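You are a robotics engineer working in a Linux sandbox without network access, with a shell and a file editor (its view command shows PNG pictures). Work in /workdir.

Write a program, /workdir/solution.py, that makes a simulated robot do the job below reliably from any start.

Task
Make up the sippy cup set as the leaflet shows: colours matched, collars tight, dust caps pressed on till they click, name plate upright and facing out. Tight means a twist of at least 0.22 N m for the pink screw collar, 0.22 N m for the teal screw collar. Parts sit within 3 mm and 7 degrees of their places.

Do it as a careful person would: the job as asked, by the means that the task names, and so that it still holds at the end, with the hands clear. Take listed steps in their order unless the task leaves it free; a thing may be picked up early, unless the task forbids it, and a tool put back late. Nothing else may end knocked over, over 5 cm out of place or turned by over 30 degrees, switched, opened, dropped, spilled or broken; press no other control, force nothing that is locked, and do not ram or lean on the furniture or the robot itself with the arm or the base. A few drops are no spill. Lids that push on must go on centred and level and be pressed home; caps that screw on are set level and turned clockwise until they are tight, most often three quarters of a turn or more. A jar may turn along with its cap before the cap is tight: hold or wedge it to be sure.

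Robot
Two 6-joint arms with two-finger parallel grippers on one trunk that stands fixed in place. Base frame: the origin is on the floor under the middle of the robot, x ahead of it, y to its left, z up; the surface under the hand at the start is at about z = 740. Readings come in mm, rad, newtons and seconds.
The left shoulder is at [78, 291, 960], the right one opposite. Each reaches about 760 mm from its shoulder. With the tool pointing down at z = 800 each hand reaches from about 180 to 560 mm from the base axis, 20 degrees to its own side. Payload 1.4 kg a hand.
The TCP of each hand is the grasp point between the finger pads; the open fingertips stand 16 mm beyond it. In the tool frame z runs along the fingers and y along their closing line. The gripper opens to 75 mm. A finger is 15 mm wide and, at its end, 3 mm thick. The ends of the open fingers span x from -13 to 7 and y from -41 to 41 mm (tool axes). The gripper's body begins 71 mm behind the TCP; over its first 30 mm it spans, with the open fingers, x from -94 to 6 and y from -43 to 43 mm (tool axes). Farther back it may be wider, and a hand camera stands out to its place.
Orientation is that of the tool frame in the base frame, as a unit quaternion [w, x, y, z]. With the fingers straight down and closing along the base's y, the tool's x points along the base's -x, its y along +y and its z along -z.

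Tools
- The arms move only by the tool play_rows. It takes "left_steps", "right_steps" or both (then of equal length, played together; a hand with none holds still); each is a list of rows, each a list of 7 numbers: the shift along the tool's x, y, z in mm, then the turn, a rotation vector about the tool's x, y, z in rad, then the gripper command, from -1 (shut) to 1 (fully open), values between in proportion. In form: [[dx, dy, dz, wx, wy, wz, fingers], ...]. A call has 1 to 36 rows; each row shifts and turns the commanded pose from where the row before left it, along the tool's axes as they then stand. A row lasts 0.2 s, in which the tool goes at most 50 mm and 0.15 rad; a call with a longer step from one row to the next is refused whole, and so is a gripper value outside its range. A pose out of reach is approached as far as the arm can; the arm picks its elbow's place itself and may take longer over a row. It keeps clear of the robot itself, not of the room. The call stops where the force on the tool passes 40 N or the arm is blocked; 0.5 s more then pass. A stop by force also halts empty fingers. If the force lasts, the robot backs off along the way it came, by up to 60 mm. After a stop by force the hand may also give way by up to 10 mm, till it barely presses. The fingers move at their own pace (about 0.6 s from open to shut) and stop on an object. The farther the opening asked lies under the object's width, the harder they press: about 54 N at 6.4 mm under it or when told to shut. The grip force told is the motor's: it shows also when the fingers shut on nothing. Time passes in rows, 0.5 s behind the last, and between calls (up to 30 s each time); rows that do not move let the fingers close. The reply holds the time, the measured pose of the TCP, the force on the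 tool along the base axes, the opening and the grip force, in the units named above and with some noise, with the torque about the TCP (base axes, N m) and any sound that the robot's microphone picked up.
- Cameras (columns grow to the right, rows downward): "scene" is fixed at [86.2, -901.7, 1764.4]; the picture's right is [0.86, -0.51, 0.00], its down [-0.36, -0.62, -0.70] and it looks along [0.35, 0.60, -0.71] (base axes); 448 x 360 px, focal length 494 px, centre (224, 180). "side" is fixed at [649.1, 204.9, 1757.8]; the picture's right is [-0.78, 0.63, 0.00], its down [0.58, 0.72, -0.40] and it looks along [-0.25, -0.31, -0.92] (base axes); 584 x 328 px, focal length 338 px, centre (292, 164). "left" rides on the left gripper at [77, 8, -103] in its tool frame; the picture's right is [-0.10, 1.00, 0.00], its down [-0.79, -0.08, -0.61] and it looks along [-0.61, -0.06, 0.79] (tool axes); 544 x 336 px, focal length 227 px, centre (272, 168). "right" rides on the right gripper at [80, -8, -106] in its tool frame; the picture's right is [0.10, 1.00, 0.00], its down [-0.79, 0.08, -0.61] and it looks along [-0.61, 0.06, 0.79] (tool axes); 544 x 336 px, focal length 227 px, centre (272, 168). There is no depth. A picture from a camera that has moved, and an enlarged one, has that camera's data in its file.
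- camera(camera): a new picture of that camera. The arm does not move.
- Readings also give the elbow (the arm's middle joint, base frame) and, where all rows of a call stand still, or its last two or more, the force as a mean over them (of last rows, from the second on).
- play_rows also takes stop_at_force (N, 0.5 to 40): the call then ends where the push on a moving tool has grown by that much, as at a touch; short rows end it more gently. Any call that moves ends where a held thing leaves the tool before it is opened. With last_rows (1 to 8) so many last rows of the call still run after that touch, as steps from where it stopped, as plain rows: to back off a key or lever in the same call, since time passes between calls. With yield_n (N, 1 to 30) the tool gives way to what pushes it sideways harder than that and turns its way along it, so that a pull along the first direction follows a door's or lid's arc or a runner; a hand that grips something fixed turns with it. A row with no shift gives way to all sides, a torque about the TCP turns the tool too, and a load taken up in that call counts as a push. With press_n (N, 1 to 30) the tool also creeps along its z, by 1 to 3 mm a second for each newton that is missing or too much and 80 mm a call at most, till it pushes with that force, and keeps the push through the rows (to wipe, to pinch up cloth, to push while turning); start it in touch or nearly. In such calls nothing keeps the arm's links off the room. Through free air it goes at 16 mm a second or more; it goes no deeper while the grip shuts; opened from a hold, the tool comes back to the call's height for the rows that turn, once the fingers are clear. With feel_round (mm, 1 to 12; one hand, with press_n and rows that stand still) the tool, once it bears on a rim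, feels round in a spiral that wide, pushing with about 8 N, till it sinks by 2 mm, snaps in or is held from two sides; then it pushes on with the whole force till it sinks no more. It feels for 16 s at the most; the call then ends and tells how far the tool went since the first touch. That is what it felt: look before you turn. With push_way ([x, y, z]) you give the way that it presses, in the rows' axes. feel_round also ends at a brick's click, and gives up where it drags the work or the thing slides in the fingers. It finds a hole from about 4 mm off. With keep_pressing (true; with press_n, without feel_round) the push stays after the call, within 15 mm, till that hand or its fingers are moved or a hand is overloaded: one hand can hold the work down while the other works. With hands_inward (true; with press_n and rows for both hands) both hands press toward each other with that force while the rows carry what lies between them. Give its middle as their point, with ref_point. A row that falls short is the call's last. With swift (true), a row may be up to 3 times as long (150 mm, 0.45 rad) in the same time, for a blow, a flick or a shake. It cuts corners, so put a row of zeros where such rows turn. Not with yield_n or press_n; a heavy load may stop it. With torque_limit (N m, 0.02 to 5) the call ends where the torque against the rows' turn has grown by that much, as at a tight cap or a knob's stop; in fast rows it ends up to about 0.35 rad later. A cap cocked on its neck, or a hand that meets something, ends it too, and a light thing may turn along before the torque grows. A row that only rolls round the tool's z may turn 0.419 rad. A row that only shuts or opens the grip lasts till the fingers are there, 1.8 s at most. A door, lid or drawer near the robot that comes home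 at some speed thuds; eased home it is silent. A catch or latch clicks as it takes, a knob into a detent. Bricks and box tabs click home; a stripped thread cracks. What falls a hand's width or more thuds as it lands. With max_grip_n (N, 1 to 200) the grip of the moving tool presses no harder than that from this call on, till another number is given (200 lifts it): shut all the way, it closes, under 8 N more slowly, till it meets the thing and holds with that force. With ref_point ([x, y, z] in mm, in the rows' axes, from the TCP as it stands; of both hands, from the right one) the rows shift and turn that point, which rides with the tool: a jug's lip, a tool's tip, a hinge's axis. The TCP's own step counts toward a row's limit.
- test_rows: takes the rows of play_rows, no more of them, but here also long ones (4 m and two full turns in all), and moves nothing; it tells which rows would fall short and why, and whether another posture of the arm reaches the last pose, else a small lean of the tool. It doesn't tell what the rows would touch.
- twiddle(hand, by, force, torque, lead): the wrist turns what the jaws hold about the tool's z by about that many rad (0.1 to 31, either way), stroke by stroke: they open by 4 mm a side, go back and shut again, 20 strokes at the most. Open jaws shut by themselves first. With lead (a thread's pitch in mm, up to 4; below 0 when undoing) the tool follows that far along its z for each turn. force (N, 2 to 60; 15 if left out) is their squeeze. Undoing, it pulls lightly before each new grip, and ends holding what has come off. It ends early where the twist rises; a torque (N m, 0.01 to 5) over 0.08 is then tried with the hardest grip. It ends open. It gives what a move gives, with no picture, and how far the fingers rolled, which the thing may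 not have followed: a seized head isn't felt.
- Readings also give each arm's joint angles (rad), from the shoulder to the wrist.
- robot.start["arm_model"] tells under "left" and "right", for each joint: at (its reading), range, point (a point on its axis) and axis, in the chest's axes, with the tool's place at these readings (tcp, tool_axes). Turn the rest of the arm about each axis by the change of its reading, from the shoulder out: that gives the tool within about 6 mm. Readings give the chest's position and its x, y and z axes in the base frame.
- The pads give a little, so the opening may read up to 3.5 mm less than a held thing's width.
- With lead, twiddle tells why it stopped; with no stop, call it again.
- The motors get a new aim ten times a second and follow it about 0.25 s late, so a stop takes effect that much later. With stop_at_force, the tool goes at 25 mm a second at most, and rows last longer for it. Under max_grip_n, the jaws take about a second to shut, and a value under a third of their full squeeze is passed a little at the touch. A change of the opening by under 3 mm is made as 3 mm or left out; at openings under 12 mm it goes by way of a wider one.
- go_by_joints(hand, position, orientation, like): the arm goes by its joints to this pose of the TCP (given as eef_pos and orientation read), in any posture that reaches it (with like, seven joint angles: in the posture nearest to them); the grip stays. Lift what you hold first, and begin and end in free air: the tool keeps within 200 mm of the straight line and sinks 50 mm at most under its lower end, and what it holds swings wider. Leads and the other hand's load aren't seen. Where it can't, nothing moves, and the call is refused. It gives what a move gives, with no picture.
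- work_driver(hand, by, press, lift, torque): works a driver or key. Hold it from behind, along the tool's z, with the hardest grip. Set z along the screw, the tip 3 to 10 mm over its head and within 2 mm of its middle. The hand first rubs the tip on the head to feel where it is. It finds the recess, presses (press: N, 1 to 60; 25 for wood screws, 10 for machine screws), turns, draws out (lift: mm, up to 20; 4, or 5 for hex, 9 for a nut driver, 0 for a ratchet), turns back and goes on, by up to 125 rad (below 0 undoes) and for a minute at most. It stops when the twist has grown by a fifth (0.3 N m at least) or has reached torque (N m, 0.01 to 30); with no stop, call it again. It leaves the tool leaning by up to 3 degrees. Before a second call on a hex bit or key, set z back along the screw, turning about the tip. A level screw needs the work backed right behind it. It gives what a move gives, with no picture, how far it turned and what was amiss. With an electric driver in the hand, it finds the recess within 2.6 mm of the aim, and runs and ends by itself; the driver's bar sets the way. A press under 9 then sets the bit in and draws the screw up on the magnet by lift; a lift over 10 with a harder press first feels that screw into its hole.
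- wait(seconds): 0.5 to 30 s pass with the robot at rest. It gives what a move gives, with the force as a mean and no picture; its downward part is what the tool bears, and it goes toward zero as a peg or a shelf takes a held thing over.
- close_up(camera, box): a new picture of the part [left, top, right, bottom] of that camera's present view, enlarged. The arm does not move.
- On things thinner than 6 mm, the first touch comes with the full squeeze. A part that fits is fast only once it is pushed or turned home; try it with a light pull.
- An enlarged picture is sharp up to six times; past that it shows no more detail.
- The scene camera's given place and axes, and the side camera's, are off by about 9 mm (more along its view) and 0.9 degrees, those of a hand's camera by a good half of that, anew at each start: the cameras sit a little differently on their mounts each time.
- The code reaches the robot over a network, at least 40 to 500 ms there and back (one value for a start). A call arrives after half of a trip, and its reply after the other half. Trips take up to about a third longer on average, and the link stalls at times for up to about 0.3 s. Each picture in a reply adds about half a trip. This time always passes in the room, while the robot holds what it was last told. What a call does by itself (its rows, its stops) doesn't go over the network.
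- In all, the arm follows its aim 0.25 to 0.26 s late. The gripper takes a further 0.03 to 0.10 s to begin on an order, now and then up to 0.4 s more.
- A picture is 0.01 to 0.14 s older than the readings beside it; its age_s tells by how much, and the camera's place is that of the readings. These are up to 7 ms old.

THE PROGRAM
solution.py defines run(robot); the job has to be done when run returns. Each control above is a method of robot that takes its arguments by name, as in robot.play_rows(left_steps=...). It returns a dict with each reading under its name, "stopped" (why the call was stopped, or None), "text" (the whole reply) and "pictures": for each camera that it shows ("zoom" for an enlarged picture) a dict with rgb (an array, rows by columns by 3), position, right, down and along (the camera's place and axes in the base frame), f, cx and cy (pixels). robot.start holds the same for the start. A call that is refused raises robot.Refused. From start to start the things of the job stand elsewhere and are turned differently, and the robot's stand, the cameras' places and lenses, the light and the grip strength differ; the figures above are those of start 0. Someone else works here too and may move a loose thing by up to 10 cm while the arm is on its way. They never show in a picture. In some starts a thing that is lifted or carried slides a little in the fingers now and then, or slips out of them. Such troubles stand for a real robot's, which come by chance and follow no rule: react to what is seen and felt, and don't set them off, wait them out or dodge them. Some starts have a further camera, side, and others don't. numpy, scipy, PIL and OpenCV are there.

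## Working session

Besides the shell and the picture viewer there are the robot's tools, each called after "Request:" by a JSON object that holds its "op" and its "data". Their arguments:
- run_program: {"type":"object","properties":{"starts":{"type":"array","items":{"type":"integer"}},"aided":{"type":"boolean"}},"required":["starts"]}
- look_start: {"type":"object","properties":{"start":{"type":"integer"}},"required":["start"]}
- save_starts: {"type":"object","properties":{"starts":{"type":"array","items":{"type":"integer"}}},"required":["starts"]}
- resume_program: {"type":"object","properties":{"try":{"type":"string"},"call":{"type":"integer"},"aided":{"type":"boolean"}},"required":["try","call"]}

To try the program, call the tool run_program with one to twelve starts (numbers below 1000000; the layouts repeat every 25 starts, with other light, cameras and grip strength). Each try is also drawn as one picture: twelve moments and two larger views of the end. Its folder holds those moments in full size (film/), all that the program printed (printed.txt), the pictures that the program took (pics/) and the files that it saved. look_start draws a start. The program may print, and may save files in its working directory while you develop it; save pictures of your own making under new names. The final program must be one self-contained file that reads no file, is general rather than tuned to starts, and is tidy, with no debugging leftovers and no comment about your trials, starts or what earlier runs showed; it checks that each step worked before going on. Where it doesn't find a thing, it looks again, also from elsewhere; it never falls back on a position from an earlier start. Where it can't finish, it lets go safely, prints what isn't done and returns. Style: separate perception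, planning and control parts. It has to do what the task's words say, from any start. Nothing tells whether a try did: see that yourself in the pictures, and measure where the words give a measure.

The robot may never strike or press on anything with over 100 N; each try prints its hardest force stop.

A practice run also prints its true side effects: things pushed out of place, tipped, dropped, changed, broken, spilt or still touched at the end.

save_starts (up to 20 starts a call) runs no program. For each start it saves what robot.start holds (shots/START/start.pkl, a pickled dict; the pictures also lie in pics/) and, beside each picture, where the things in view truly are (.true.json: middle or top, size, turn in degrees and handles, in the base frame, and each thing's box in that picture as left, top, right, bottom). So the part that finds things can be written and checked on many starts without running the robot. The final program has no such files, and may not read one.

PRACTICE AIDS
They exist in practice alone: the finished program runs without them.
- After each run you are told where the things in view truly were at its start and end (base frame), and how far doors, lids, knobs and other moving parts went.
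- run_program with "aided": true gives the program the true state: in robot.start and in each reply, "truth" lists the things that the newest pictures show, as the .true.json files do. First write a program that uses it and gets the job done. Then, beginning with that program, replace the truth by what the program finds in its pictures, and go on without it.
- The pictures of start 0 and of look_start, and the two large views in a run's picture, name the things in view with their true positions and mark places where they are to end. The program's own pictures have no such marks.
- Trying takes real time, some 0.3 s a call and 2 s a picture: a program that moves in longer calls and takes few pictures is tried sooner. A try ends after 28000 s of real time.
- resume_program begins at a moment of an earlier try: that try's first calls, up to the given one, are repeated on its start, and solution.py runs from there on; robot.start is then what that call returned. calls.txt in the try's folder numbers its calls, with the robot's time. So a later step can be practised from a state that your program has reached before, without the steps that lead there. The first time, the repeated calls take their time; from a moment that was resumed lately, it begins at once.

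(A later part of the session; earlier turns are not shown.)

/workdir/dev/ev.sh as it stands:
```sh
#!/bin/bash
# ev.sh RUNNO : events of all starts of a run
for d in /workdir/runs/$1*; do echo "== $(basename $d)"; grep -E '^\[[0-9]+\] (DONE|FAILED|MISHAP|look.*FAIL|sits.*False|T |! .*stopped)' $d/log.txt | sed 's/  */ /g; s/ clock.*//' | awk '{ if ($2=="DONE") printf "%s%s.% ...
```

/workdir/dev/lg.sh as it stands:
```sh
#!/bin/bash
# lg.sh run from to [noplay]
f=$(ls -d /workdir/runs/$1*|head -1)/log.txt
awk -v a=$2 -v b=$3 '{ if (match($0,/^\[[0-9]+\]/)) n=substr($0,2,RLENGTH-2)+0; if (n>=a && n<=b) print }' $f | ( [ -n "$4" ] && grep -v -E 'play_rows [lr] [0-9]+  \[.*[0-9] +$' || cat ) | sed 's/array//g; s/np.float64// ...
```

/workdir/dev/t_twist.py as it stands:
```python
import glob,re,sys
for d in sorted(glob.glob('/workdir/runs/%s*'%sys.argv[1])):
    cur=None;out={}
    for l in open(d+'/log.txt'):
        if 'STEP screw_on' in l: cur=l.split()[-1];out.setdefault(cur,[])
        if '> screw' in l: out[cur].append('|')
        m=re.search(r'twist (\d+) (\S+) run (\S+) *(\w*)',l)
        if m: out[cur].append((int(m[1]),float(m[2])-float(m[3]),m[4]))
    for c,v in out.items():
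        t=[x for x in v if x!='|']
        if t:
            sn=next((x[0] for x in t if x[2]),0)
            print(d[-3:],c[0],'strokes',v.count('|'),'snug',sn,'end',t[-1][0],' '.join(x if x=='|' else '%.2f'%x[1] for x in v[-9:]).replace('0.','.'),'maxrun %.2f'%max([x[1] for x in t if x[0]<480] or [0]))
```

Request:
{"op": "run_program", "data": {"starts": [233,235,236,237,240,241,242,243,244,245,246,247]}}

```text
start 233: the program ran to its end; ended at 1644 s after 1080 calls; force stops 0; side effects: none; picture: runs/042_start233/film.png
truly, at the start (base frame, mm): bamboo gift stand middle [477.0, -361.0, 762.0], turned 91.0 degrees; pink sippy cup middle [404.0, -154.0, 804.0], turned -88.0 degrees; pink handle ring middle [277.0, 231.0, 770.0], turned 122.0 degrees; drinking spout middle [417.0, 155.0, 767.0], turned -7.0 degrees; teal sippy cup middle [443.0, -75.0, 804.0], turned -90.0 degrees; teal handle ring middle [323.0, -11.0, 779.0], turned -90.0 degrees; drinking spout middle [484.0, 241.0, 758.0], turned -33.0 degrees; name plate middle [315.0, -435.0, 772.0], turned -90.0 degrees; pink screw collar middle [499.0, -178.0, 759.0], turned 149.0 degrees; pink dust cap middle [421.0, 15.0, 766.0], turned -79.0 degrees; teal screw collar middle [323.0, -220.0, 759.0], turned 90.0 degrees; teal dust cap middle [328.0, -334.0, 766.0], turned 132.0 degrees; wooden block middle [323.0, 137.0, 776.0], turned -90.0 degrees; wooden block middle [323.0, -11.0, 776.0], turned -90.0 degrees; black kit board middle [385.0, -165.0, 751.0], turned -90.0 degrees; sippy cup leaflet middle [709.0, -200.0, 873.0], turned -87.0 degrees
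truly, at the end (base frame, mm): bamboo gift stand middle [483.0, -362.0, 762.0], turned 91.0 degrees; pink sippy cup middle [477.0, -431.0, 816.0], turned 45.0 degrees; pink handle ring middle [476.0, -431.0, 829.0], turned 90.0 degrees; teal sippy cup middle [474.0, -295.0, 816.0], turned -132.0 degrees; teal handle ring middle [473.0, -295.0, 829.0], turned -90.0 degrees; drinking spout middle [474.0, -295.0, 883.0], turned 113.0 degrees; name plate middle [523.0, -362.0, 784.0], turned 91.0 degrees; pink screw collar middle [477.0, -431.0, 871.0], turned 167.0 degrees; pink dust cap middle [477.0, -431.0, 894.0], turned -144.0 degrees; teal screw collar middle [474.0, -295.0, 871.0], turned -105.0 degrees; teal dust cap middle [474.0, -295.0, 894.0], turned 140.0 degrees; wooden block middle [324.0, 137.0, 776.0], turned -90.0 degrees; black kit board middle [386.0, -165.0, 751.0], turned -90.0 degrees; towel basket middle [585.0, 440.0, 775.0], turned -90.0 degrees
Taking stock: the pink ring is not where it should be.
The sippy cup set is made up.

start 235: the program ran to its end; ended at 1617 s after 1034 calls; force stops 0; side effects: none; picture: runs/042_start235/film.png
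truly, at the start (base frame, mm): bamboo gift stand middle [486.0, -315.0, 762.0], turned -90.0 degrees; pink sippy cup middle [459.0, -105.0, 804.0], turned -99.0 degrees; pink handle ring middle [384.0, 293.0, 766.0], turned 148.0 degrees; drinking spout middle [575.0, 103.0, 758.0], turned 52.0 degrees; teal sippy cup middle [493.0, -25.0, 804.0], turned -90.0 degrees; teal handle ring middle [373.0, 39.0, 779.0], turned -90.0 degrees; drinking spout middle [561.0, 281.0, 758.0], turned -161.0 degrees; name plate middle [365.0, -385.0, 772.0], turned -90.0 degrees; pink screw collar middle [369.0, -105.0, 759.0], turned 2.0 degrees; pink dust cap middle [493.0, 60.0, 766.0], turned 90.0 degrees; teal screw collar middle [352.0, -190.0, 759.0], turned -74.0 degrees; teal dust cap middle [304.0, -346.0, 762.0], turned -39.0 degrees; black kit board middle [435.0, -115.0, 751.0], turned -90.0 degrees; wooden block middle [373.0, 39.0, 776.0], turned -90.0 degrees; wooden block middle [373.0, 187.0, 776.0], turned -90.0 degrees; sippy cup leaflet middle [738.0, -195.0, 873.0], turned -108.0 degrees
truly, at the end (base frame, mm): bamboo gift stand middle [491.0, -316.0, 762.0], turned -90.0 degrees; pink sippy cup middle [499.0, -248.0, 816.0], turned -112.0 degrees; pink handle ring middle [499.0, -248.0, 829.0], turned 90.0 degrees; drinking spout middle [499.0, -248.0, 883.0], turned 63.0 degrees; teal sippy cup middle [498.0, -384.0, 816.0], turned -63.0 degrees; teal handle ring middle [497.0, -384.0, 829.0], turned -90.0 degrees; drinking spout middle [498.0, -384.0, 883.0], turned 53.0 degrees; name plate middle [449.0, -315.0, 784.0], turned -90.0 degrees; pink screw collar middle [499.0, -248.0, 871.0], turned 168.0 degrees; pink dust cap middle [499.0, -248.0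, 894.0], turned 60.0 degrees; teal screw collar middle [498.0, -384.0, 871.0], turned 79.0 degrees; teal dust cap middle [498.0, -384.0, 894.0], turned -69.0 degrees; wooden block middle [374.0, 187.0, 776.0], turned -90.0 degrees; black kit board middle [436.0, -115.0, 751.0], turned -90.0 degrees
The sippy cup set is made up.

start 236: the program ran to its end; ended at 1988 s after 1200 calls; force stops 0; side effects: none; picture: runs/042_start236/film.png
truly, at the start (base frame, mm): bamboo gift stand middle [536.0, -365.0, 762.0], turned -90.0 degrees; pink sippy cup middle [584.0, -175.0, 804.0], turned 153.0 degrees; pink handle ring middle [532.0, 219.0, 766.0], turned 4.0 degrees; drinking spout middle [636.0, 92.0, 758.0], turned -131.0 degrees; teal sippy cup middle [486.0, -117.0, 804.0], turned -163.0 degrees; teal handle ring middle [423.0, -11.0, 779.0], turned -90.0 degrees; drinking spout middle [414.0, 217.0, 763.0], turned -123.0 degrees; name plate middle [415.0, -435.0, 772.0], turned -90.0 degrees; pink screw collar middle [387.0, -128.0, 759.0], turned 163.0 degrees; pink dust cap middle [583.0, 12.0, 766.0], turned -87.0 degrees; teal screw collar middle [391.0, -214.0, 759.0], turned 101.0 degrees; teal dust cap middle [349.0, -351.0, 757.0], turned 128.0 degrees; wooden block middle [423.0, 137.0, 776.0], turned -90.0 degrees; wooden block middle [423.0, -11.0, 776.0], turned -90.0 degrees; black kit board middle [485.0, -165.0, 751.0], turned -90.0 degrees
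truly, at the end (base frame, mm): bamboo gift stand middle [543.0, -364.0, 762.0], turned -90.0 degrees; pink sippy cup middle [551.0, -296.0, 816.0], turned 159.0 degrees; pink handle ring middle [551.0, -295.0, 829.0], turned -90.0 degrees; drinking spout middle [551.0, -295.0, 883.0], turned 140.0 degrees; teal sippy cup middle [551.0, -431.0, 816.0], turned 152.0 degrees; teal handle ring middle [551.0, -431.0, 829.0], turned -91.0 degrees; drinking spout middle [551.0, -431.0, 883.0], turned -157.0 degrees; name plate middle [501.0, -363.0, 784.0], turned -90.0 degrees; pink screw collar middle [551.0, -296.0, 871.0], turned -36.0 degrees; pink dust cap middle [551.0, -296.0, 894.0], turned -95.0 degrees; teal screw collar middle [551.0, -431.0, 871.0], turned -114.0 degrees; teal dust cap middle [551.0, -431.0, 894.0], turned 143.0 degrees; wooden block middle [424.0, 137.0, 776.0], turned -90.0 degrees; black kit board middle [487.0, -165.0, 751.0], turned -90.0 degrees
The sippy cup set is made up.

start 237: the program ran to its end; ended at 1719 s after 1162 calls; force stops 0; side effects: none; picture: runs/042_start237/film.png
truly, at the start (base frame, mm): bamboo gift stand middle [536.0, -365.0, 762.0], turned -90.0 degrees; pink sippy cup middle [543.0, -165.0, 804.0], turned -90.0 degrees; pink handle ring middle [376.0, 193.0, 770.0], turned -14.0 degrees; drinking spout middle [529.0, 224.0, 762.0], turned 118.0 degrees; teal sippy cup middle [543.0, -75.0, 804.0], turned -90.0 degrees; teal handle ring middle [423.0, -11.0, 779.0], turned -90.0 degrees; drinking spout middle [641.0, 126.0, 758.0], turned 132.0 degrees; name plate middle [415.0, -435.0, 772.0], turned -90.0 degrees; pink screw collar middle [447.0, -143.0, 759.0], turned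 -69.0 degrees; pink dust cap middle [566.0, 14.0, 766.0], turned 22.0 degrees; teal screw collar middle [395.0, -247.0, 759.0], turned -157.0 degrees; teal dust cap middle [364.0, -523.0, 762.0], turned 103.0 degrees; wooden block middle [423.0, -11.0, 776.0], turned -90.0 degrees; wooden block middle [423.0, 137.0, 776.0], turned -90.0 degrees; black kit board middle [485.0, -165.0, 751.0], turned -90.0 degrees
truly, at the end (base frame, mm): bamboo gift stand middle [543.0, -363.0, 762.0], turned -90.0 degrees; pink sippy cup middle [551.0, -295.0, 816.0], turned -106.0 degrees; pink handle ring middle [550.0, -295.0, 829.0], turned -90.0 degrees; drinking spout middle [551.0, -431.0, 883.0], turned 3.0 degrees; teal sippy cup middle [551.0, -432.0, 816.0], turned -148.0 degrees; teal handle ring middle [550.0, -432.0, 829.0], turned -88.0 degrees; drinking spout middle [551.0, -295.0, 883.0], turned 45.0 degrees; name plate middle [501.0, -362.0, 784.0], turned -90.0 degrees; pink screw collar middle [551.0, -295.0, 871.0], turned 79.0 degrees; pink dust cap middle [551.0, -295.0, 894.0], turned 34.0 degrees; teal screw collar middle [551.0, -432.0, 871.0], turned -39.0 degrees; teal dust cap middle [551.0, -432.0, 894.0], turned 121.0 degrees; wooden block middle [424.0, 137.0, 776.0], turned -90.0 degrees; black kit board middle [487.0, -165.0, 751.0], turned -90.0 degrees
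The sippy cup set is made up.

start 240: the program ran to its end; ended at 1601 s after 1062 calls; force stops 0; side effects: none; picture: runs/042_start240/film.png
truly, at the start (base frame, mm): bamboo gift stand middle [436.0, -365.0, 762.0], turned -90.0 degrees; pink sippy cup middle [490.0, -173.0, 804.0], turned -25.0 degrees; pink handle ring middle [270.0, 151.0, 758.0], turned -122.0 degrees; drinking spout middle [529.0, 47.0, 758.0], turned -54.0 degrees; teal sippy cup middle [443.0, -75.0, 804.0], turned -90.0 degrees; teal handle ring middle [323.0, -11.0, 779.0], turned -90.0 degrees; drinking spout middle [419.0, 151.0, 767.0], turned 171.0 degrees; name plate middle [315.0, -435.0, 772.0], turned -90.0 degrees; pink screw collar middle [383.0, -162.0, 759.0], turned -71.0 degrees; pink dust cap middle [404.0, 15.0, 766.0], turned 87.0 degrees; teal screw collar middle [301.0, -223.0, 759.0], turned -171.0 degrees; teal dust cap middle [265.0, -476.0, 764.0], turned 7.0 degrees; wooden block middle [323.0, -11.0, 776.0], turned -90.0 degrees; wooden block middle [323.0, 137.0, 776.0], turned -90.0 degrees; black kit board middle [385.0, -165.0, 751.0], turned -90.0 degrees; sippy cup leaflet middle [719.0, -222.0, 873.0], turned -94.0 degrees
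truly, at the end (base frame, mm): bamboo gift stand middle [440.0, -365.0, 762.0], turned -90.0 degrees; pink sippy cup middle [448.0, -296.0, 816.0], turned -42.0 degrees; pink handle ring middle [448.0, -296.0, 829.0], turned 90.0 degrees; drinking spout middle [446.0, -432.0, 883.0], turned -66.0 degrees; teal sippy cup middle [446.0, -432.0, 816.0], turned -104.0 degrees; teal handle ring middle [446.0, -432.0, 829.0], turned -91.0 degrees; drinking spout middle [447.0, -297.0, 883.0], turned 154.0 degrees; name plate middle [398.0, -364.0, 784.0], turned -90.0 degrees; pink screw collar middle [448.0, -296.0, 871.0], turned 98.0 degrees; pink dust cap middle [448.0, -296.0, 894.0], turned 43.0 degrees; teal screw collar middle [446.0, -432.0, 871.0], turned -13.0 degrees; teal dust cap middle [446.0, -432.0, 894.0], turned 26.0 degrees; wooden block middle [324.0, 137.0, 776.0], turned -90.0 degrees; black kit board middle [386.0, -165.0, 751.0], turned -90.0 degrees; towel basket middle [585.0, 440.0, 775.0], turned -90.0 degrees; dishtowel middle [612.0, 427.0, 765.0], its own corners [[616.0, 556.0, 745.0], [543.0, 418.0, 747.0], [672.0, 311.0, 745.0], [676.0, 440.0, 761.0]], 22% lying open
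The sippy cup set is made up.

start 241: the program ran to its end; ended at 1323 s after 1055 calls; force stops 0; side effects: none; picture: runs/042_start241/film.png
truly, at the start (base frame, mm): bamboo gift stand middle [536.0, -365.0, 762.0], turned -90.0 degrees; pink sippy cup middle [543.0, -165.0, 804.0], turned -90.0 degrees; pink handle ring middle [419.0, 231.0, 770.0], turned 61.0 degrees; drinking spout middle [588.0, 190.0, 767.0], turned 85.0 degrees; teal sippy cup middle [561.0, -75.0, 804.0], turned -24.0 degrees; teal handle ring middle [423.0, -11.0, 779.0], turned -90.0 degrees; drinking spout middle [570.0, 96.0, 767.0], turned -176.0 degrees; name plate middle [415.0, -435.0, 772.0], turned -90.0 degrees; pink screw collar middle [423.0, -130.0, 759.0], turned 90.0 degrees; pink dust cap middle [592.0, 17.0, 766.0], turned -12.0 degrees; teal screw collar middle [402.0, -207.0, 759.0], turned 4.0 degrees; teal dust cap middle [349.0, -470.0, 757.0], turned -58.0 degrees; wooden block middle [423.0, 137.0, 776.0], turned -90.0 degrees; wooden block middle [423.0, -11.0, 776.0], turned -90.0 degrees; black kit board middle [485.0, -165.0, 751.0], turned -90.0 degrees; sippy cup leaflet middle [772.0, -192.0, 873.0], turned -101.0 degrees
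truly, at the end (base frame, mm): bamboo gift stand middle [542.0, -364.0, 762.0], turned -90.0 degrees; pink sippy cup middle [550.0, -297.0, 816.0], turned -107.0 degrees; pink handle ring middle [550.0, -296.0, 829.0], turned -88.0 degrees; drinking spout middle [550.0, -296.0, 883.0], turned 11.0 degrees; teal sippy cup middle [549.0, -432.0, 816.0], turned -19.0 degrees; teal handle ring middle [548.0, -432.0, 829.0], turned -88.0 degrees; drinking spout middle [549.0, -432.0, 883.0], turned 175.0 degrees; name plate middle [502.0, -363.0, 784.0], turned -90.0 degrees; pink screw collar middle [550.0, -297.0, 871.0], turned -120.0 degrees; pink dust cap middle [550.0, -297.0, 894.0], turned 8.0 degrees; teal screw collar middle [549.0, -432.0, 871.0], turned 167.0 degrees; teal dust cap middle [549.0, -432.0, 894.0], turned -37.0 degrees; wooden block middle [424.0, 137.0, 776.0], turned -90.0 degrees; black kit board middle [486.0, -165.0, 751.0], turned -90.0 degrees
The sippy cup set is made up.

start 242: the program ran to its end; ended at 1937 s after 1270 calls; force stops 0; side effects: none; picture: runs/042_start242/film.png
truly, at the start (base frame, mm): bamboo gift stand middle [536.0, -365.0, 762.0], turned -90.0 degrees; pink sippy cup middle [543.0, -165.0, 804.0], turned -90.0 degrees; pink handle ring middle [414.0, 214.0, 766.0], turned -178.0 degrees; drinking spout middle [643.0, 140.0, 758.0], turned -20.0 degrees; teal sippy cup middle [569.0, -76.0, 804.0], turned -11.0 degrees; teal handle ring middle [423.0, -11.0, 779.0], turned -90.0 degrees; drinking spout middle [526.0, 151.0, 767.0], turned -119.0 degrees; name plate middle [415.0, -435.0, 772.0], turned -90.0 degrees; pink screw collar middle [386.0, -116.0, 759.0], turned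 -99.0 degrees; pink dust cap middle [499.0, 10.0, 766.0], turned -38.0 degrees; teal screw collar middle [391.0, -219.0, 759.0], turned 60.0 degrees; teal dust cap middle [350.0, -367.0, 761.0], turned -13.0 degrees; black kit board middle [485.0, -165.0, 751.0], turned -90.0 degrees; wooden block middle [423.0, -11.0, 776.0], turned -90.0 degrees; wooden block middle [423.0, 137.0, 776.0], turned -90.0 degrees
truly, at the end (base frame, mm): bamboo gift stand middle [545.0, -364.0, 762.0], turned -90.0 degrees; pink sippy cup middle [553.0, -296.0, 816.0], turned -121.0 degrees; pink handle ring middle [552.0, -297.0, 829.0], turned 88.0 degrees; drinking spout middle [552.0, -296.0, 883.0], turned -124.0 degrees; teal sippy cup middle [551.0, -432.0, 816.0], turned 173.0 degrees; teal handle ring middle [552.0, -432.0, 829.0], turned 90.0 degrees; drinking spout middle [552.0, -433.0, 883.0], turned 26.0 degrees; name plate middle [505.0, -363.0, 784.0], turned -90.0 degrees; pink screw collar middle [553.0, -296.0, 871.0], turned 37.0 degrees; pink dust cap middle [553.0, -296.0, 894.0], turned -70.0 degrees; teal screw collar middle [551.0, -432.0, 871.0], turned 35.0 degrees; teal dust cap middle [551.0, -432.0, 894.0], turned 87.0 degrees; wooden block middle [424.0, 137.0, 776.0], turned -90.0 degrees; black kit board middle [487.0, -165.0, 751.0], turned -90.0 degrees
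The sippy cup set is made up.

start 243: the program ran to its end; ended at 1505 s after 1018 calls; force stops 0; side effects: none; picture: runs/042_start243/film.png
truly, at the start (base frame, mm): bamboo gift stand middle [486.0, -415.0, 762.0], turned -90.0 degrees; pink sippy cup middle [493.0, -215.0, 804.0], turned -90.0 degrees; pink handle ring middle [325.0, 159.0, 766.0], turned -123.0 degrees; drinking spout middle [441.0, 168.0, 763.0], turned -76.0 degrees; teal sippy cup middle [493.0, -125.0, 804.0], turned -90.0 degrees; teal handle ring middle [373.0, -61.0, 779.0], turned -90.0 degrees; drinking spout middle [562.0, 160.0, 762.0], turned -48.0 degrees; name plate middle [365.0, -485.0, 772.0], turned -90.0 degrees; pink screw collar middle [373.0, -180.0, 759.0], turned 90.0 degrees; pink dust cap middle [487.0, -22.0, 766.0], turned -133.0 degrees; teal screw collar middle [373.0, -270.0, 759.0], turned 90.0 degrees; teal dust cap middle [333.0, -373.0, 766.0], turned 139.0 degrees; wooden block middle [373.0, 87.0, 776.0], turned -90.0 degrees; wooden block middle [373.0, -61.0, 776.0], turned -90.0 degrees; black kit board middle [435.0, -215.0, 751.0], turned -90.0 degrees
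truly, at the end (base frame, mm): bamboo gift stand middle [490.0, -415.0, 762.0], turned -90.0 degrees; pink sippy cup middle [499.0, -347.0, 816.0], turned -143.0 degrees; pink handle ring middle [499.0, -347.0, 829.0], turned 88.0 degrees; teal sippy cup middle [497.0, -483.0, 816.0], turned -106.0 degrees; teal handle ring middle [497.0, -483.0, 829.0], turned -90.0 degrees; drinking spout middle [498.0, -347.0, 883.0], turned 154.0 degrees; name plate middle [448.0, -414.0, 784.0], turned -90.0 degrees; pink screw collar middle [499.0, -347.0, 871.0], turned -152.0 degrees; pink dust cap middle [499.0, -347.0, 894.0], turned -173.0 degrees; teal screw collar middle [497.0, -483.0, 871.0], turned -103.0 degrees; teal dust cap middle [497.0, -483.0, 894.0], turned 153.0 degrees; black kit board middle [436.0, -215.0, 751.0], turned -90.0 degrees; wooden block middle [374.0, 87.0, 776.0], turned -90.0 degrees; wooden block middle [374.0, -61.0, 776.0], turned -90.0 degrees
The sippy cup set is made up.

start 244: the program ran to its end; ended at 1999 s after 1276 calls; force stops 0; side effects: none; picture: runs/042_start244/film.png
truly, at the start (base frame, mm): bamboo gift stand middle [536.0, -215.0, 762.0], turned -90.0 degrees; pink sippy cup middle [543.0, -15.0, 804.0], turned -90.0 degrees; pink handle ring middle [351.0, 345.0, 770.0], turned 8.0 degrees; drinking spout middle [642.0, 301.0, 758.0], turned 41.0 degrees; teal sippy cup middle [529.0, 74.0, 804.0], turned 90.0 degrees; teal handle ring middle [423.0, 139.0, 779.0], turned -90.0 degrees; drinking spout middle [494.0, 395.0, 758.0], turned -167.0 degrees; name plate middle [415.0, -285.0, 772.0], turned -90.0 degrees; pink screw collar middle [423.0, 20.0, 759.0], turned 90.0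 degrees; pink dust cap middle [609.0, 135.0, 763.0], turned -10.0 degrees; teal screw collar middle [422.0, -55.0, 759.0], turned 82.0 degrees; teal dust cap middle [357.0, -152.0, 762.0], turned -72.0 degrees; wooden block middle [423.0, 139.0, 776.0], turned -90.0 degrees; wooden block middle [423.0, 287.0, 776.0], turned -90.0 degrees; black kit board middle [485.0, -15.0, 751.0], turned -90.0 degrees
truly, at the end (base frame, mm): bamboo gift stand middle [543.0, -212.0, 762.0], turned -90.0 degrees; pink sippy cup middle [551.0, -144.0, 816.0], turned -75.0 degrees; pink handle ring middle [551.0, -145.0, 829.0], turned -90.0 degrees; drinking spout middle [552.0, -144.0, 883.0], turned -21.0 degrees; teal sippy cup middle [550.0, -280.0, 816.0], turned 101.0 degrees; teal handle ring middle [550.0, -280.0, 829.0], turned -90.0 degrees; drinking spout middle [550.0, -279.0, 883.0], turned 158.0 degrees; name plate middle [501.0, -213.0, 784.0], turned -90.0 degrees; pink screw collar middle [551.0, -144.0, 871.0], turned -106.0 degrees; pink dust cap middle [551.0, -144.0, 894.0], turned -33.0 degrees; teal screw collar middle [550.0, -280.0, 871.0], turned -119.0 degrees; teal dust cap middle [550.0, -280.0, 894.0], turned -44.0 degrees; wooden block middle [424.0, 287.0, 776.0], turned -90.0 degrees; wooden block middle [424.0, 139.0, 776.0], turned -90.0 degrees
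Taking stock: the teal cap lies differently.
Taking stock: the teal cap cannot be set down as it is held.
The sippy cup set is made up.

start 245: the program ran to its end; ended at 1523 s after 1154 calls; force stops 0; side effects: none; picture: runs/042_start245/film.png
truly, at the start (base frame, mm): bamboo gift stand middle [536.0, -265.0, 762.0], turned -90.0 degrees; pink sippy cup middle [559.0, -95.0, 804.0], turned 90.0 degrees; pink handle ring middle [409.0, 332.0, 770.0], turned -54.0 degrees; drinking spout middle [571.0, 279.0, 767.0], turned 53.0 degrees; teal sippy cup middle [571.0, 20.0, 804.0], turned 137.0 degrees; teal handle ring middle [423.0, 89.0, 779.0], turned -90.0 degrees; drinking spout middle [587.0, 193.0, 767.0], turned 143.0 degrees; name plate middle [415.0, -335.0, 772.0], turned -90.0 degrees; pink screw collar middle [452.0, -40.0, 759.0], turned -178.0 degrees; pink dust cap middle [510.0, 125.0, 766.0], turned -5.0 degrees; teal screw collar middle [423.0, -120.0, 759.0], turned 90.0 degrees; teal dust cap middle [357.0, -414.0, 762.0], turned 152.0 degrees; wooden block middle [423.0, 89.0, 776.0], turned -90.0 degrees; wooden block middle [423.0, 237.0, 776.0], turned -90.0 degrees; black kit board middle [485.0, -65.0, 751.0], turned -90.0 degrees
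truly, at the end (base frame, mm): bamboo gift stand middle [543.0, -264.0, 762.0], turned -90.0 degrees; pink sippy cup middle [551.0, -196.0, 816.0], turned 121.0 degrees; pink handle ring middle [552.0, -196.0, 829.0], turned -89.0 degrees; drinking spout middle [552.0, -196.0, 883.0], turned 42.0 degrees; teal sippy cup middle [550.0, -332.0, 816.0], turned 130.0 degrees; teal handle ring middle [550.0, -333.0, 829.0], turned -88.0 degrees; drinking spout middle [550.0, -332.0, 883.0], turned 75.0 degrees; name plate middle [502.0, -265.0, 784.0], turned -90.0 degrees; pink screw collar middle [551.0, -196.0, 871.0], turned 2.0 degrees; pink dust cap middle [551.0, -196.0, 894.0], turned 0.0 degrees; teal screw collar middle [550.0, -332.0, 871.0], turned -135.0 degrees; teal dust cap middle [550.0, -332.0, 894.0], turned 162.0 degrees; wooden block middle [424.0, 237.0, 776.0], turned -90.0 degrees
The sippy cup set is made up.

start 246: the program ran to its end; ended at 2041 s after 1323 calls; force stops 0; side effects: none; picture: runs/042_start246/film.png
truly, at the start (base frame, mm): bamboo gift stand middle [536.0, -165.0, 762.0], turned -90.0 degrees; pink sippy cup middle [510.0, 37.0, 804.0], turned -1.0 degrees; pink handle ring middle [384.0, 400.0, 766.0], turned -164.0 degrees; drinking spout middle [530.0, 307.0, 767.0], turned 92.0 degrees; teal sippy cup middle [585.0, 126.0, 804.0], turned 13.0 degrees; teal handle ring middle [423.0, 189.0, 779.0], turned -90.0 degrees; drinking spout middle [608.0, 292.0, 763.0], turned 110.0 degrees; name plate middle [415.0, -235.0, 772.0], turned -90.0 degrees; pink screw collar middle [423.0, 70.0, 759.0], turned 90.0 degrees; pink dust cap middle [503.0, 235.0, 766.0], turned 16.0 degrees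; teal screw collar middle [423.0, -20.0, 759.0], turned 90.0 degrees; teal dust cap middle [368.0, -131.0, 765.0], turned 142.0 degrees; black kit board middle [485.0, 35.0, 751.0], turned -90.0 degrees; wooden block middle [423.0, 337.0, 776.0], turned -90.0 degrees; wooden block middle [423.0, 189.0, 776.0], turned -90.0 degrees
truly, at the end (base frame, mm): bamboo gift stand middle [541.0, -161.0, 762.0], turned -90.0 degrees; pink sippy cup middle [549.0, -93.0, 816.0], turned -18.0 degrees; pink handle ring middle [549.0, -92.0, 829.0], turned 91.0 degrees; drinking spout middle [548.0, -229.0, 883.0], turned 64.0 degrees; teal sippy cup middle [548.0, -229.0, 816.0], turned -2.0 degrees; teal handle ring middle [549.0, -229.0, 829.0], turned -92.0 degrees; drinking spout middle [549.0, -93.0, 883.0], turned 40.0 degrees; name plate middle [501.0, -161.0, 784.0], turned -90.0 degrees; pink screw collar middle [549.0, -93.0, 871.0], turned -144.0 degrees; pink dust cap middle [549.0, -93.0, 894.0], turned 64.0 degrees; teal screw collar middle [548.0, -229.0, 871.0], turned -89.0 degrees; teal dust cap middle [548.0, -229.0, 894.0], turned 24.0 degrees; wooden block middle [424.0, 338.0, 776.0], turned -90.0 degrees; wooden block middle [425.0, 190.0, 776.0], turned -90.0 degrees
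Taking stock: the pink cup is not where it should be.
The sippy cup set is made up.

start 247: the program ran to its end; ended at 1581 s after 1052 calls; force stops 0; side effects: none; picture: runs/042_start247/film.png
truly, at the start (base frame, mm): bamboo gift stand middle [486.0, -365.0, 762.0], turned -90.0 degrees; pink sippy cup middle [470.0, -171.0, 804.0], turned 111.0 degrees; pink handle ring middle [488.0, 197.0, 770.0], turned -29.0 degrees; drinking spout middle [585.0, 67.0, 758.0], turned 140.0 degrees; teal sippy cup middle [532.0, -82.0, 804.0], turned 160.0 degrees; teal handle ring middle [373.0, -11.0, 779.0], turned -90.0 degrees; drinking spout middle [493.0, 89.0, 767.0], turned -90.0 degrees; name plate middle [365.0, -435.0, 772.0], turned -90.0 degrees; pink screw collar middle [369.0, -140.0, 759.0], turned 74.0 degrees; pink dust cap middle [490.0, 26.0, 766.0], turned -169.0 degrees; teal screw collar middle [373.0, -220.0, 759.0], turned 90.0 degrees; teal dust cap middle [373.0, -305.0, 766.0], turned 90.0 degrees; wooden block middle [373.0, -11.0, 776.0], turned -90.0 degrees; black kit board middle [435.0, -165.0, 751.0], turned -90.0 degrees; wooden block middle [373.0, 137.0, 776.0], turned -90.0 degrees; towel basket middle [635.0, 440.0, 775.0], turned -90.0 degrees
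truly, at the end (base frame, mm): bamboo gift stand middle [493.0, -366.0, 762.0], turned -90.0 degrees; pink sippy cup middle [500.0, -298.0, 816.0], turned 103.0 degrees; pink handle ring middle [500.0, -298.0, 829.0], turned -90.0 degrees; drinking spout middle [501.0, -434.0, 883.0], turned 108.0 degrees; teal sippy cup middle [501.0, -434.0, 816.0], turned -173.0 degrees; teal handle ring middle [501.0, -435.0, 829.0], turned -90.0 degrees; drinking spout middle [500.0, -298.0, 883.0], turned -104.0 degrees; name plate middle [453.0, -365.0, 784.0], turned -90.0 degrees; pink screw collar middle [500.0, -298.0, 871.0], turned -130.0 degrees; pink dust cap middle [500.0, -298.0, 894.0], turned 167.0 degrees; teal screw collar middle [501.0, -434.0, 871.0], turned -120.0 degrees; teal dust cap middle [501.0, -434.0, 894.0], turned 72.0 degrees; wooden block middle [374.0, 137.0, 776.0], turned -90.0 degrees; black kit board middle [437.0, -165.0, 751.0], turned -90.0 degrees
The sippy cup set is made up.
```

```bash
cd /workdir; W=150 dev/ev.sh 042 | head -80; dev/py t_twist.py 042 | tail -30
```

```text
== 042_start233
[71]cup.t [127]cup.p [159]ring.t 
   [163] look r FAIL dtool [ 0.2 0. -0.1] | pink ring 0.07 [0. 0. 0. 0. 0. 0.] [265.4 228. 789.6]
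   [163] MISHAP the pink ring is not where it should be
   [163] FAILED ring pink
[307]ring.p [381]spou.t [427]spou.p [603]scre.t [836]scre.p [886]squa.a [933]plat. [1000]cap_.t [1072]cap_.p [1079]squa.a 
   [1080] T 4974.880564451218 cpu 415.567366606
== 042_start235
[63]cup.t [119]cup.p [163]ring.t [258]ring.p [340]spou.t [386]spou.p [577]scre.t [764]scre.p [816]squa.a [861]plat. [932]cap_.t [1007]cap_.p [1033]squa.a 
   [1034] T 4954.643376111984 cpu 398.355695112
== 042_start236
[72]cup.t [156]cup.p [199]ring.t [287]ring.p [335]spou.t [427]spou.p [672]scre.t [907]scre.p [950]squa.a [999]plat. [1071]cap_.t 
   [1127] sits pink cap False [ 0.8 2.5 0.3 9.2 -4.8 -0.4]
[1148]cap_.p [1199]squa.a 
   [1200] T 6361.731574773788 cpu 344.479247707
== 042_start237
[72]cup.t [124]cup.p [173]ring.t [213]ring.p [302]spou.t [414]spou.p [656]scre.t [894]scre.p [973]squa.a [1017]plat. [1086]cap_.t [1154]cap_.p [1161]squa.a 
   [1162] T 5520.606969833374 cpu 329.846670822
== 042_start240
[76]cup.t [112]cup.p [154]ring.t [239]ring.p [302]spou.t [342]spou.p [530]scre.t [729]scre.p [770]squa.a [811]plat. [887]cap_.t [955]cap_.p [1061]squa.a 
   [1062] T 5126.0606298446655 cpu 357.222844558
== 042_start241
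[70]cup.t [109]cup.p [147]ring.t [224]ring.p [270]spou.t [363]spou.p [585]scre.t [813]scre.p [855]squa.a [901]plat. [980]cap_.t [1047]cap_.p [1054]squa.a 
   [1055] T 4217.829492807388 cpu 301.851284392
== 042_start242
[69]cup.t [103]cup.p [157]ring.t [206]ring.p [305]spou.t [374]spou.p [617]scre.t [854]scre.p [902]squa.a 
   [921] MISHAP(no) strayed teal cap
[952]plat. [1061]cap_.t [1130]cap_.p [1269]squa.a 
   [1270] T 6178.092560529709 cpu 405.94844092
== 042_start243
[63]cup.t 
   [97] sits pink cup False [ 3. 3.1 0.5 2.4 -2.6 -0.2]
[100]cup.p [143]ring.t [186]ring.p [225]spou.t [307]spou.p [502]scre.t [714]scre.p [791]squa.a [831]plat. [921]cap_.t [988]cap_.p [1017]squa.a 
   [1018] T 4689.534878253937 cpu 306.380386673
== 042_start244
[90]cup.t [135]cup.p [187]ring.t [285]ring.p [354]spou.t [436]spou.p [639]scre.t [855]scre.p [901]squa.a [959]plat. 
   [963] MISHAP the teal cap lies differently
   [963] FAILED cap_on teal
   [1059] sits pink cap False [-0.3 -1. 3.9 -0.5 -0.6 0.2]
[1101]cap_.p 
   [1115] MISHAP the teal cap cannot be set down as it is held
[1242]cap_.t [1275]squa.a 
   [1276] T 5787.558657169342 cpu 373.462388862
== 042_start245
[62]cup.t [120]cup.p [179]ring.t [277]ring.p [372]spou.t [457]spou.p [694]scre.t [919]scre.p [981]squa.a [1024]plat. [1086]cap_.t [1146]cap_.p [1153]squa.a 
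   [1154] T 5000.41330742836 cpu 330.259999224
== 042_start246
[146]cup.t 
   [153] look r FAIL dtool [-0.4 -1.3 -0.1] | pink cup 0.11 [0. 0. 0. 0. 0. 0.] [515.2 30.2 749.2]
   [153] MISHAP the pink cup is not where it should be
   [155] FAILED cup pink
[217]cup.p [256]ring.t [307]ring.p [398]spou.t [466]spou.p [715]scre.t [1022]scre.p [1094]squa.a [1160]plat. [1236]cap_.t [1315]cap_.p [1322]squa.a 
   [1323] T 6023.587758779526 cpu 414.393927271
== 042_start247
[73]cup.t [123]cup.p [176]ring.t [270]ring.p [318]spou.t [355]spou.p [570]scre.t [748]scre.p [794]squa.a [847]plat. 
   [906] sits teal cap False [ 1.5 -1. 3.3 -0.2 0.5 -0.1]
[947]cap_.t [1010]cap_.p [1051]squa.a 
   [1052] T 4986.151330947876 cpu 331.195097037
233 t strokes 4 snug 560 end 576 .00 -.02 -.01 .08 .16 .28 .36 .37 .34 maxrun 0.06
233 p strokes 5 snug 630 end 654 .02 .12 .11 .24 .21 .29 .26 .33 .35 maxrun 0.05
235 t strokes 4 snug 560 end 580 .02 -.01 .02 .13 .26 .24 .25 .37 .54 maxrun 0.06
235 p strokes 4 snug 550 end 566 .02 .05 .03 .07 .14 .33 .36 .28 .33 maxrun 0.09
236 t strokes 6 snug 592 end 616 .00 .05 .16 .12 .09 .27 .38 .42 .35 maxrun 0.09
236 p strokes 5 snug 562 end 582 .11 .10 .14 | .20 .23 .35 .31 .35 maxrun 0.07
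237 t strokes 5 snug 595 end 611 .07 .09 .12 .12 .15 .09 .38 .38 .32 maxrun 0.06
237 p strokes 5 snug 614 end 642 .08 .16 .15 .31 .12 .27 .28 .39 .42 maxrun 0.07
240 t strokes 4 snug 550 end 566 -.02 .00 .02 .03 .15 .30 .27 .31 .41 maxrun 0.09
240 p strokes 4 snug 550 end 582 .16 .25 .28 .27 .28 .42 .34 .23 .29 maxrun 0.08
241 t strokes 5 snug 574 end 594 -.02 .08 .09 .20 .22 .32 .24 .31 .35 maxrun 0.09
241 p strokes 5 snug 562 end 606 .19 .20 .31 .28 .28 .34 .26 .24 .41 maxrun 0.08
242 t strokes 6 snug 611 end 643 .23 .25 .28 .27 .25 .25 .43 .41 .35 maxrun 0.06
242 p strokes 5 snug 592 end 608 .08 | .12 .12 .18 .34 .34 .22 .38 maxrun 0.06
243 t strokes 4 snug 560 end 588 .07 .15 .29 .28 .27 .17 .19 .35 .37 maxrun 0.06
243 p strokes 4 snug 580 end 596 .02 .05 .08 .08 .21 .21 .32 .34 .33 maxrun 0.10
244 t strokes 5 snug 575 end 587 | -.06 -.05 .05 .09 .18 .31 .30 .31 maxrun 0.05
244 p strokes 5 snug 565 end 577 .00 | -.01 -.14 .07 .18 .30 .38 .41 maxrun 0.09
245 t strokes 5 snug 577 end 589 .05 .04 .02 .08 .13 .18 .18 .30 .48 maxrun 0.07
245 p strokes 5 snug 577 end 597 .02 .12 .10 .15 .25 .28 .28 .29 .29 maxrun 0.05
246 t strokes 5 snug 575 end 603 .04 .17 .21 -.10 .20 .38 .32 .26 .36 maxrun 0.07
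246 p strokes 6 snug 585 end 613 .08 .14 .20 .33 .07 -.02 .22 .31 .30 maxrun 0.03
247 t strokes 5 snug 570 end 628 .18 | .08 .19 .22 .21 .26 .34 .32 maxrun 0.04
247 p strokes 4 snug 560 end 584 .01 .00 .18 .28 .23 .24 .17 .34 .34 maxrun 0.06
```

View /workdir/runs/042_start242/film.png

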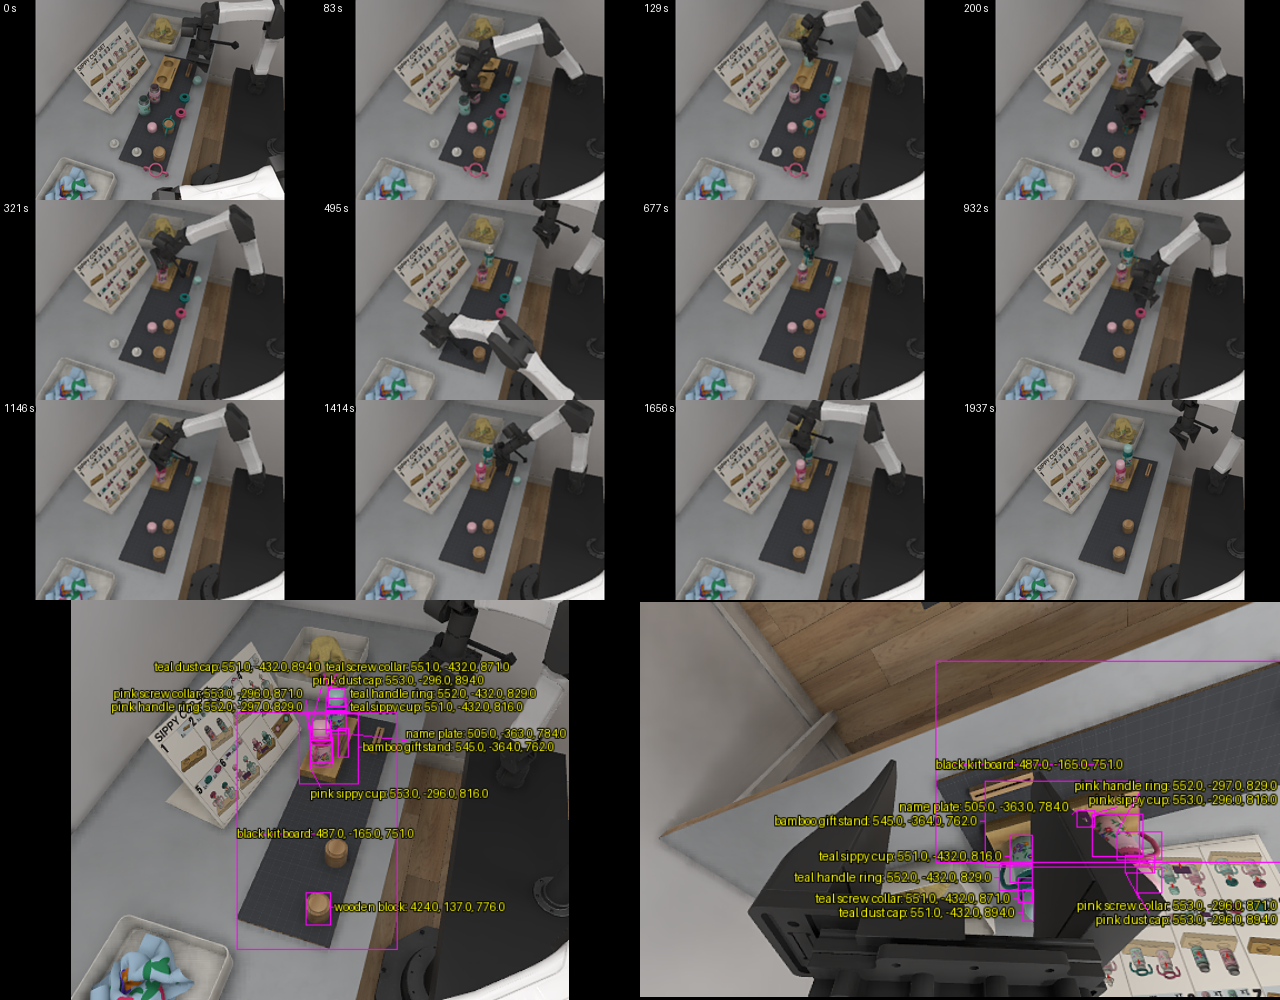

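```bash
cd /workdir; W=175 dev/lg.sh 042_start244 959 1000 noplay | head -40; echo ......; W=175 dev/lg.sh 042_start244 1101 1160 noplay | head -70
```

```text
[959] look r dtool [-2.6 -1.7 -0 ] | plate 0.7 [-0.2 -0.4 -0.9 0.2 -4.4 0.3] [496.5 -218.9 760.8] | stand 0.59 [-1.3 -0.2 -0.1]
[959] sits plate True [1 -0.3 -0.8 0.2 -4.4 0.4]
[959] DONE plate clock 1459.7
[959] STEP cap_on teal
[959] > approach 'right' 'teal cap' 3 28 0 0 [352.6 -154.1 746.7] 12
[960] > travel 'right' [347.6 -198.7 813 ]
[963] look r dtool [-1.3 1 -0.7] | teal cap 0.51 [2.2 -3.2 -1.7 -10.6 -8.1 -0.2] [354.7 -157.3 744.9]
[963] ! approach the teal cap lies differently
[963] MISHAP the teal cap lies differently
[963] > withdraw -
[963] > withdraw -
[963] FAILED cap_on teal clock 1469.9
[963] STEP cap_on pink
[963] > survey 
[963] > travel 'right' [227.3 -426.1 999.9]
[964] > travel 'left' [296.8 242.1 980.6]
[967] > travel 'left' [296.9 425.6 980.6]
[969] > travel 'left' [295.2 60.9 978.6]
[971] > travel 'left' [430.5 243.6 978.1]
[973] > travel 'left' [419.8 61.3 975.9]
[975] > travel 'left' [430.4 416  978.5]
[977] > travel 'left' [221.6 425.4 999.7]
[978] > travel 'right' [296.9 -256.2 981.4]
[981] > travel 'right' [300.1 -427.1 980.6]
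[983] > travel 'right' [297.7 -83.1 980.2]
[985] > travel 'right' [430.7 -257  971.6]
[987] > travel 'right' [421.5 -81.9 971.2]
[989] > travel 'right' [432.4 -418.8 971.5]
[991] find pink cap [603.2 129.2 746.6] 13 was [600 130 747.1]
[991] > travel 'right' [226.4 -425.7 999.9]
[992] > approach 'left' 'pink cap' 3 56 0 0 [603.2 129.2 746.6] 13
[993] > travel 'left' [570.4 162.5 806.7]
[997] look l dtool [-1.1 -0.5 0 ] | pink cap 0.63 [-0.2 -0.2 -0.1 0.5 0.1 -0.2] [603 129 746.5]
[1000] look l dtool [-0.2 1.1 0.8] | pink cap 0.79 [-0.2 0.3 -0.1 0.1 0.1 -0 ] [602.8 129.3 746.4]
......
[1101] DONE cap_on pink clock 1702.8
[1101] STEP cap_on teal
[1101] > approach 'right' 'teal cap' 3 14 0 0 [355  -157.5 745.5] 15
[1101] > travel 'right' [320.1 -162.4 817.5]
[1106] look r dtool [-1 1.1 0.7] | teal cap 0.45 [-0 0.1 0.4 -0.1 -0.7 2.7] [355 -157.4 745.9]
[1109] look r dtool [-0.9 1 -0 ] | teal cap 0.5 [-0.5 0.1 -0.8 -0.9 2.8 0.8] [354.5 -157.4 745.1]
[1112] r 3 {'max_grip_n': 12} [355.5 -145.6 767.8] F [0.5 0.8 -0.2] M [0.0 -0.01 0.02] gap 46.2 8.6 
[1115] look r dtool [-1.2 0.1 -0 ] | held 0.63 [-1.7 0.1 1.6 0.8 -4.7 -0.1]
[1115] > set_down 'teal collar' [539.1 -287.2 876.7]
[1115] ! set_down the teal cap cannot be set down as it is held
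[1115] MISHAP the teal cap cannot be set down as it is held
[1115] > withdraw -
[1116] > set_down 'board' [410. -100. 749.]
[1116] > travel 'right' [408.9 -104.2 802.1]
[1117] > line_up 32 1.5
[1119] look r dtool [0.1 -0.3 0.5] | held 0.6 [-0.2 0.1 0.2 -0 -0.7 -0 ]
[1122] look r dtool [0.2 -0.1 -0 ] | held 0.61 [-0.1 0 0.1 0.1 -0.2 -0 ]
[1122] > lower 9  'miss' [-0  -0.8 -23  -0.3 -0.1 0.1]
[1130] > line_up 9 2.0
[1132] look r dtool [-0.6 0.5 -0.3] | held 0.62 [0 -0 -0 0.2 -0 -0 ]
[1135] look r dtool [-0.1 0.6 0.2] | held 0.63 [-0 -0 -0 0 -0.1 -0 ]
[1135] > lower 1.3 7 'miss' [-1  -1.4 -7.6 -0.4 0.6 -0 ]
[1140] look r dtool [-0 0.1 0.1] | held 0.62 [0 -0 -0 0.1 0.1 -0 ]
[1140] sits teal cap True [-0.2 -0.1 0.4 -0.1 0.1 -0.1]
[1140] > withdraw right
[1144] look r dtool [-1 1.7 -1.5] | teal cap 0.67 [-0.8 -1.3 -0.1 2.1 -0.6 -0.1] [409.2 -101.3 748.9]
[1144] > withdraw -
[1144] > survey 
[1144] > travel 'right' [226.5 -425.9 999.7]
[1145] > travel 'left' [296.3 241.6 980.8]
[1148] > travel 'left' [296.5 425.5 980.9]
[1150] > travel 'left' [294.4 60.5 978.6]
[1152] > travel 'left' [430  243.2 978 ]
[1154] > travel 'left' [419  61.6 975.3]
[1156] > travel 'left' [429.9 415.8 978.4]
[1158] > travel 'left' [221.4 425.8 1000 ]
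[1159] > travel 'right' [296.4 -256.3 981.4]
```

```bash
cd /workdir; grep -n "swivel\|inspect" runs/042_start242/log.txt | awk -F'[][]' '$2>1125' | cut -c1-150; echo; grep -n "swivel\|inspect" runs/042_start240/log.txt | awk -F'[][]' '$2>950' | cut -c1-150; cat src/74_skills.py
```

```text
1372:[1130] > inspect teal ring
1377:[1134] > swivel ('teal ring', (130, 28, 0, 0), 6)
1398:[1155] > inspect pink ring
1402:[1158] > swivel ('pink ring', (130, 28, 0, 0), -11)
1423:[1179] > inspect teal ring
1427:[1182] > swivel ('teal ring', (130, 28, 0, 0), 7)
1445:[1199] > inspect pink ring
1449:[1202] > swivel ('pink ring', (130, 28, 0, 0), 3)
1471:[1224] > inspect teal ring
1475:[1227] > swivel ('teal ring', (122, 28, 0, 0), -10)
1492:[1243] > inspect pink ring
1496:[1246] > swivel ('pink ring', (130, 28, 0, 0), 3)
1514:[1263] > inspect teal ring
1518:[1266] > inspect pink ring

1171:[955] > inspect teal ring
1176:[959] > swivel ('teal ring', (122, 28, 0, 0), -15)
1195:[977] > inspect pink ring
1199:[980] > swivel ('pink ring', (130, 28, 0, 0), -6)
1223:[1003] > inspect teal ring
1227:[1006] > swivel ('teal ring', (130, 28, 0, 0), 22)
1248:[1027] > inspect pink ring
1252:[1030] > swivel ('pink ring', (130, 28, 0, 0), 21)
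1278:[1055] > inspect teal ring
1282:[1058] > inspect pink ring
# ======================================================================
# Control: screwing a collar down, turning a ring and pressing a cap on.
# ======================================================================

TIGHT_TWIST = 0.22
STROKE = 150 * DEG
# The collar runs down under a light press. Under the hard one, the cup's foot takes more than the tight twist.
LIGHT_PRESS, HARD_PRESS, CAP_PRESS = 14.0, 31.0, 36.0


class Thread:
    """What has been felt while screwing one collar down. Twists count from that of free running."""

    RUN_IN, LONGEST_RUN = 120 * DEG, 620 * DEG

    def __init__(self):
        self.angle, self.running, self.twists = 0.0, [], []

    def note(self, step, twist):
        self.angle += step
        if self.angle <= self.RUN_IN:
            self.running.append(twist)
        else:
            self.twists.append(twist - np.median(self.running))

    @property
    def snug(self):
        return self.angle > self.LONGEST_RUN or max(self.twists, default=0) > 0.6 * TIGHT_TWIST

    @property
    def tight(self):
        twists = np.array(self.twists) / TIGHT_TWIST
        return np.sum(twists > 1.3) >= 3 or np.any(twists > 2.0)


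def screw(hand, collar, grasp, angle, thread):
    """One clockwise stroke on a collar, pressing it down so that the cup stays. It ends early when it is tight."""
    hand.grip(collar, grasp, 45)
    arm, start, axis, turn = hand.arm, hand.eye.tool, collar.middle, 0.0

    def tool():
        return shifted(turned(start, -UP * turn, axis), -UP * THREAD_PITCH * turn / (2 * np.pi))

    with arm.touching():
        waited, stopped = 0, None
        while turn < angle and not (thread.tight or stopped):
            press, step = (HARD_PRESS, 4 * DEG) if thread.snug else (LIGHT_PRESS, 10 * DEG)
            waited = waited + 1 if arm.force[2] < press - 5 and waited < 5 else 0
            step = 0.0 if waited else min(step, angle - turn)
            turn += step
            stopped = arm.bear(hand.eye.reading_for(tool()), press, torque_limit=0.6)
            if step:
                thread.note(step, arm.moment[2] + np.cross((hand.eye.tool[:3, 3] - axis) / 1000, arm.force)[2])
    hand.follow([tool()], 5.0)
    hand.withdraw()


def swivel(hand, ring, grasp, angle):
    """Turns a ring on its cup. It may roll between the fingers, so they make up for that by sight."""
    goal = heading(ring.pose) + angle
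    hand.grip(ring, grasp, 10)
    for _ in range(3):
        angles = np.linspace(0, angle, int(abs(angle) / (8 * DEG)) + 2)[1:]
        tools = [turned(hand.eye.tool, UP * a, ring.middle) for a in angles]
        hand.follow(tools, 8.0)
        hand.glide(tools[-1])
        hand.scene.mount(ring, turned(ring.pose, UP * angle))
        seen = hand.eye.look(ring)
        angle = np.clip(wrap(goal - heading(ring.pose), np.pi), -9 * DEG, 9 * DEG)
        if not seen or abs(angle) < 2 * DEG:
            break
    hand.withdraw()


def press_on(hand, cap, poke):
    """Presses a cap down with shut fingertips, ever harder, until it clicks."""
    hand.approach(cap, poke)
    arm, clicks, over = hand.arm, hand.arm.clicks, hand.eye.tool
    with arm.touching():
        for _ in range(30):
            if arm.bear(hand.eye.reading_for(over), CAP_PRESS) or arm.clicks > clicks:
                break
        else:
            arm.go([shifted(arm.reading, -6 * UP)], pace=6.0)
    hand.follow([over], 8.0)
    hand.withdraw()
```

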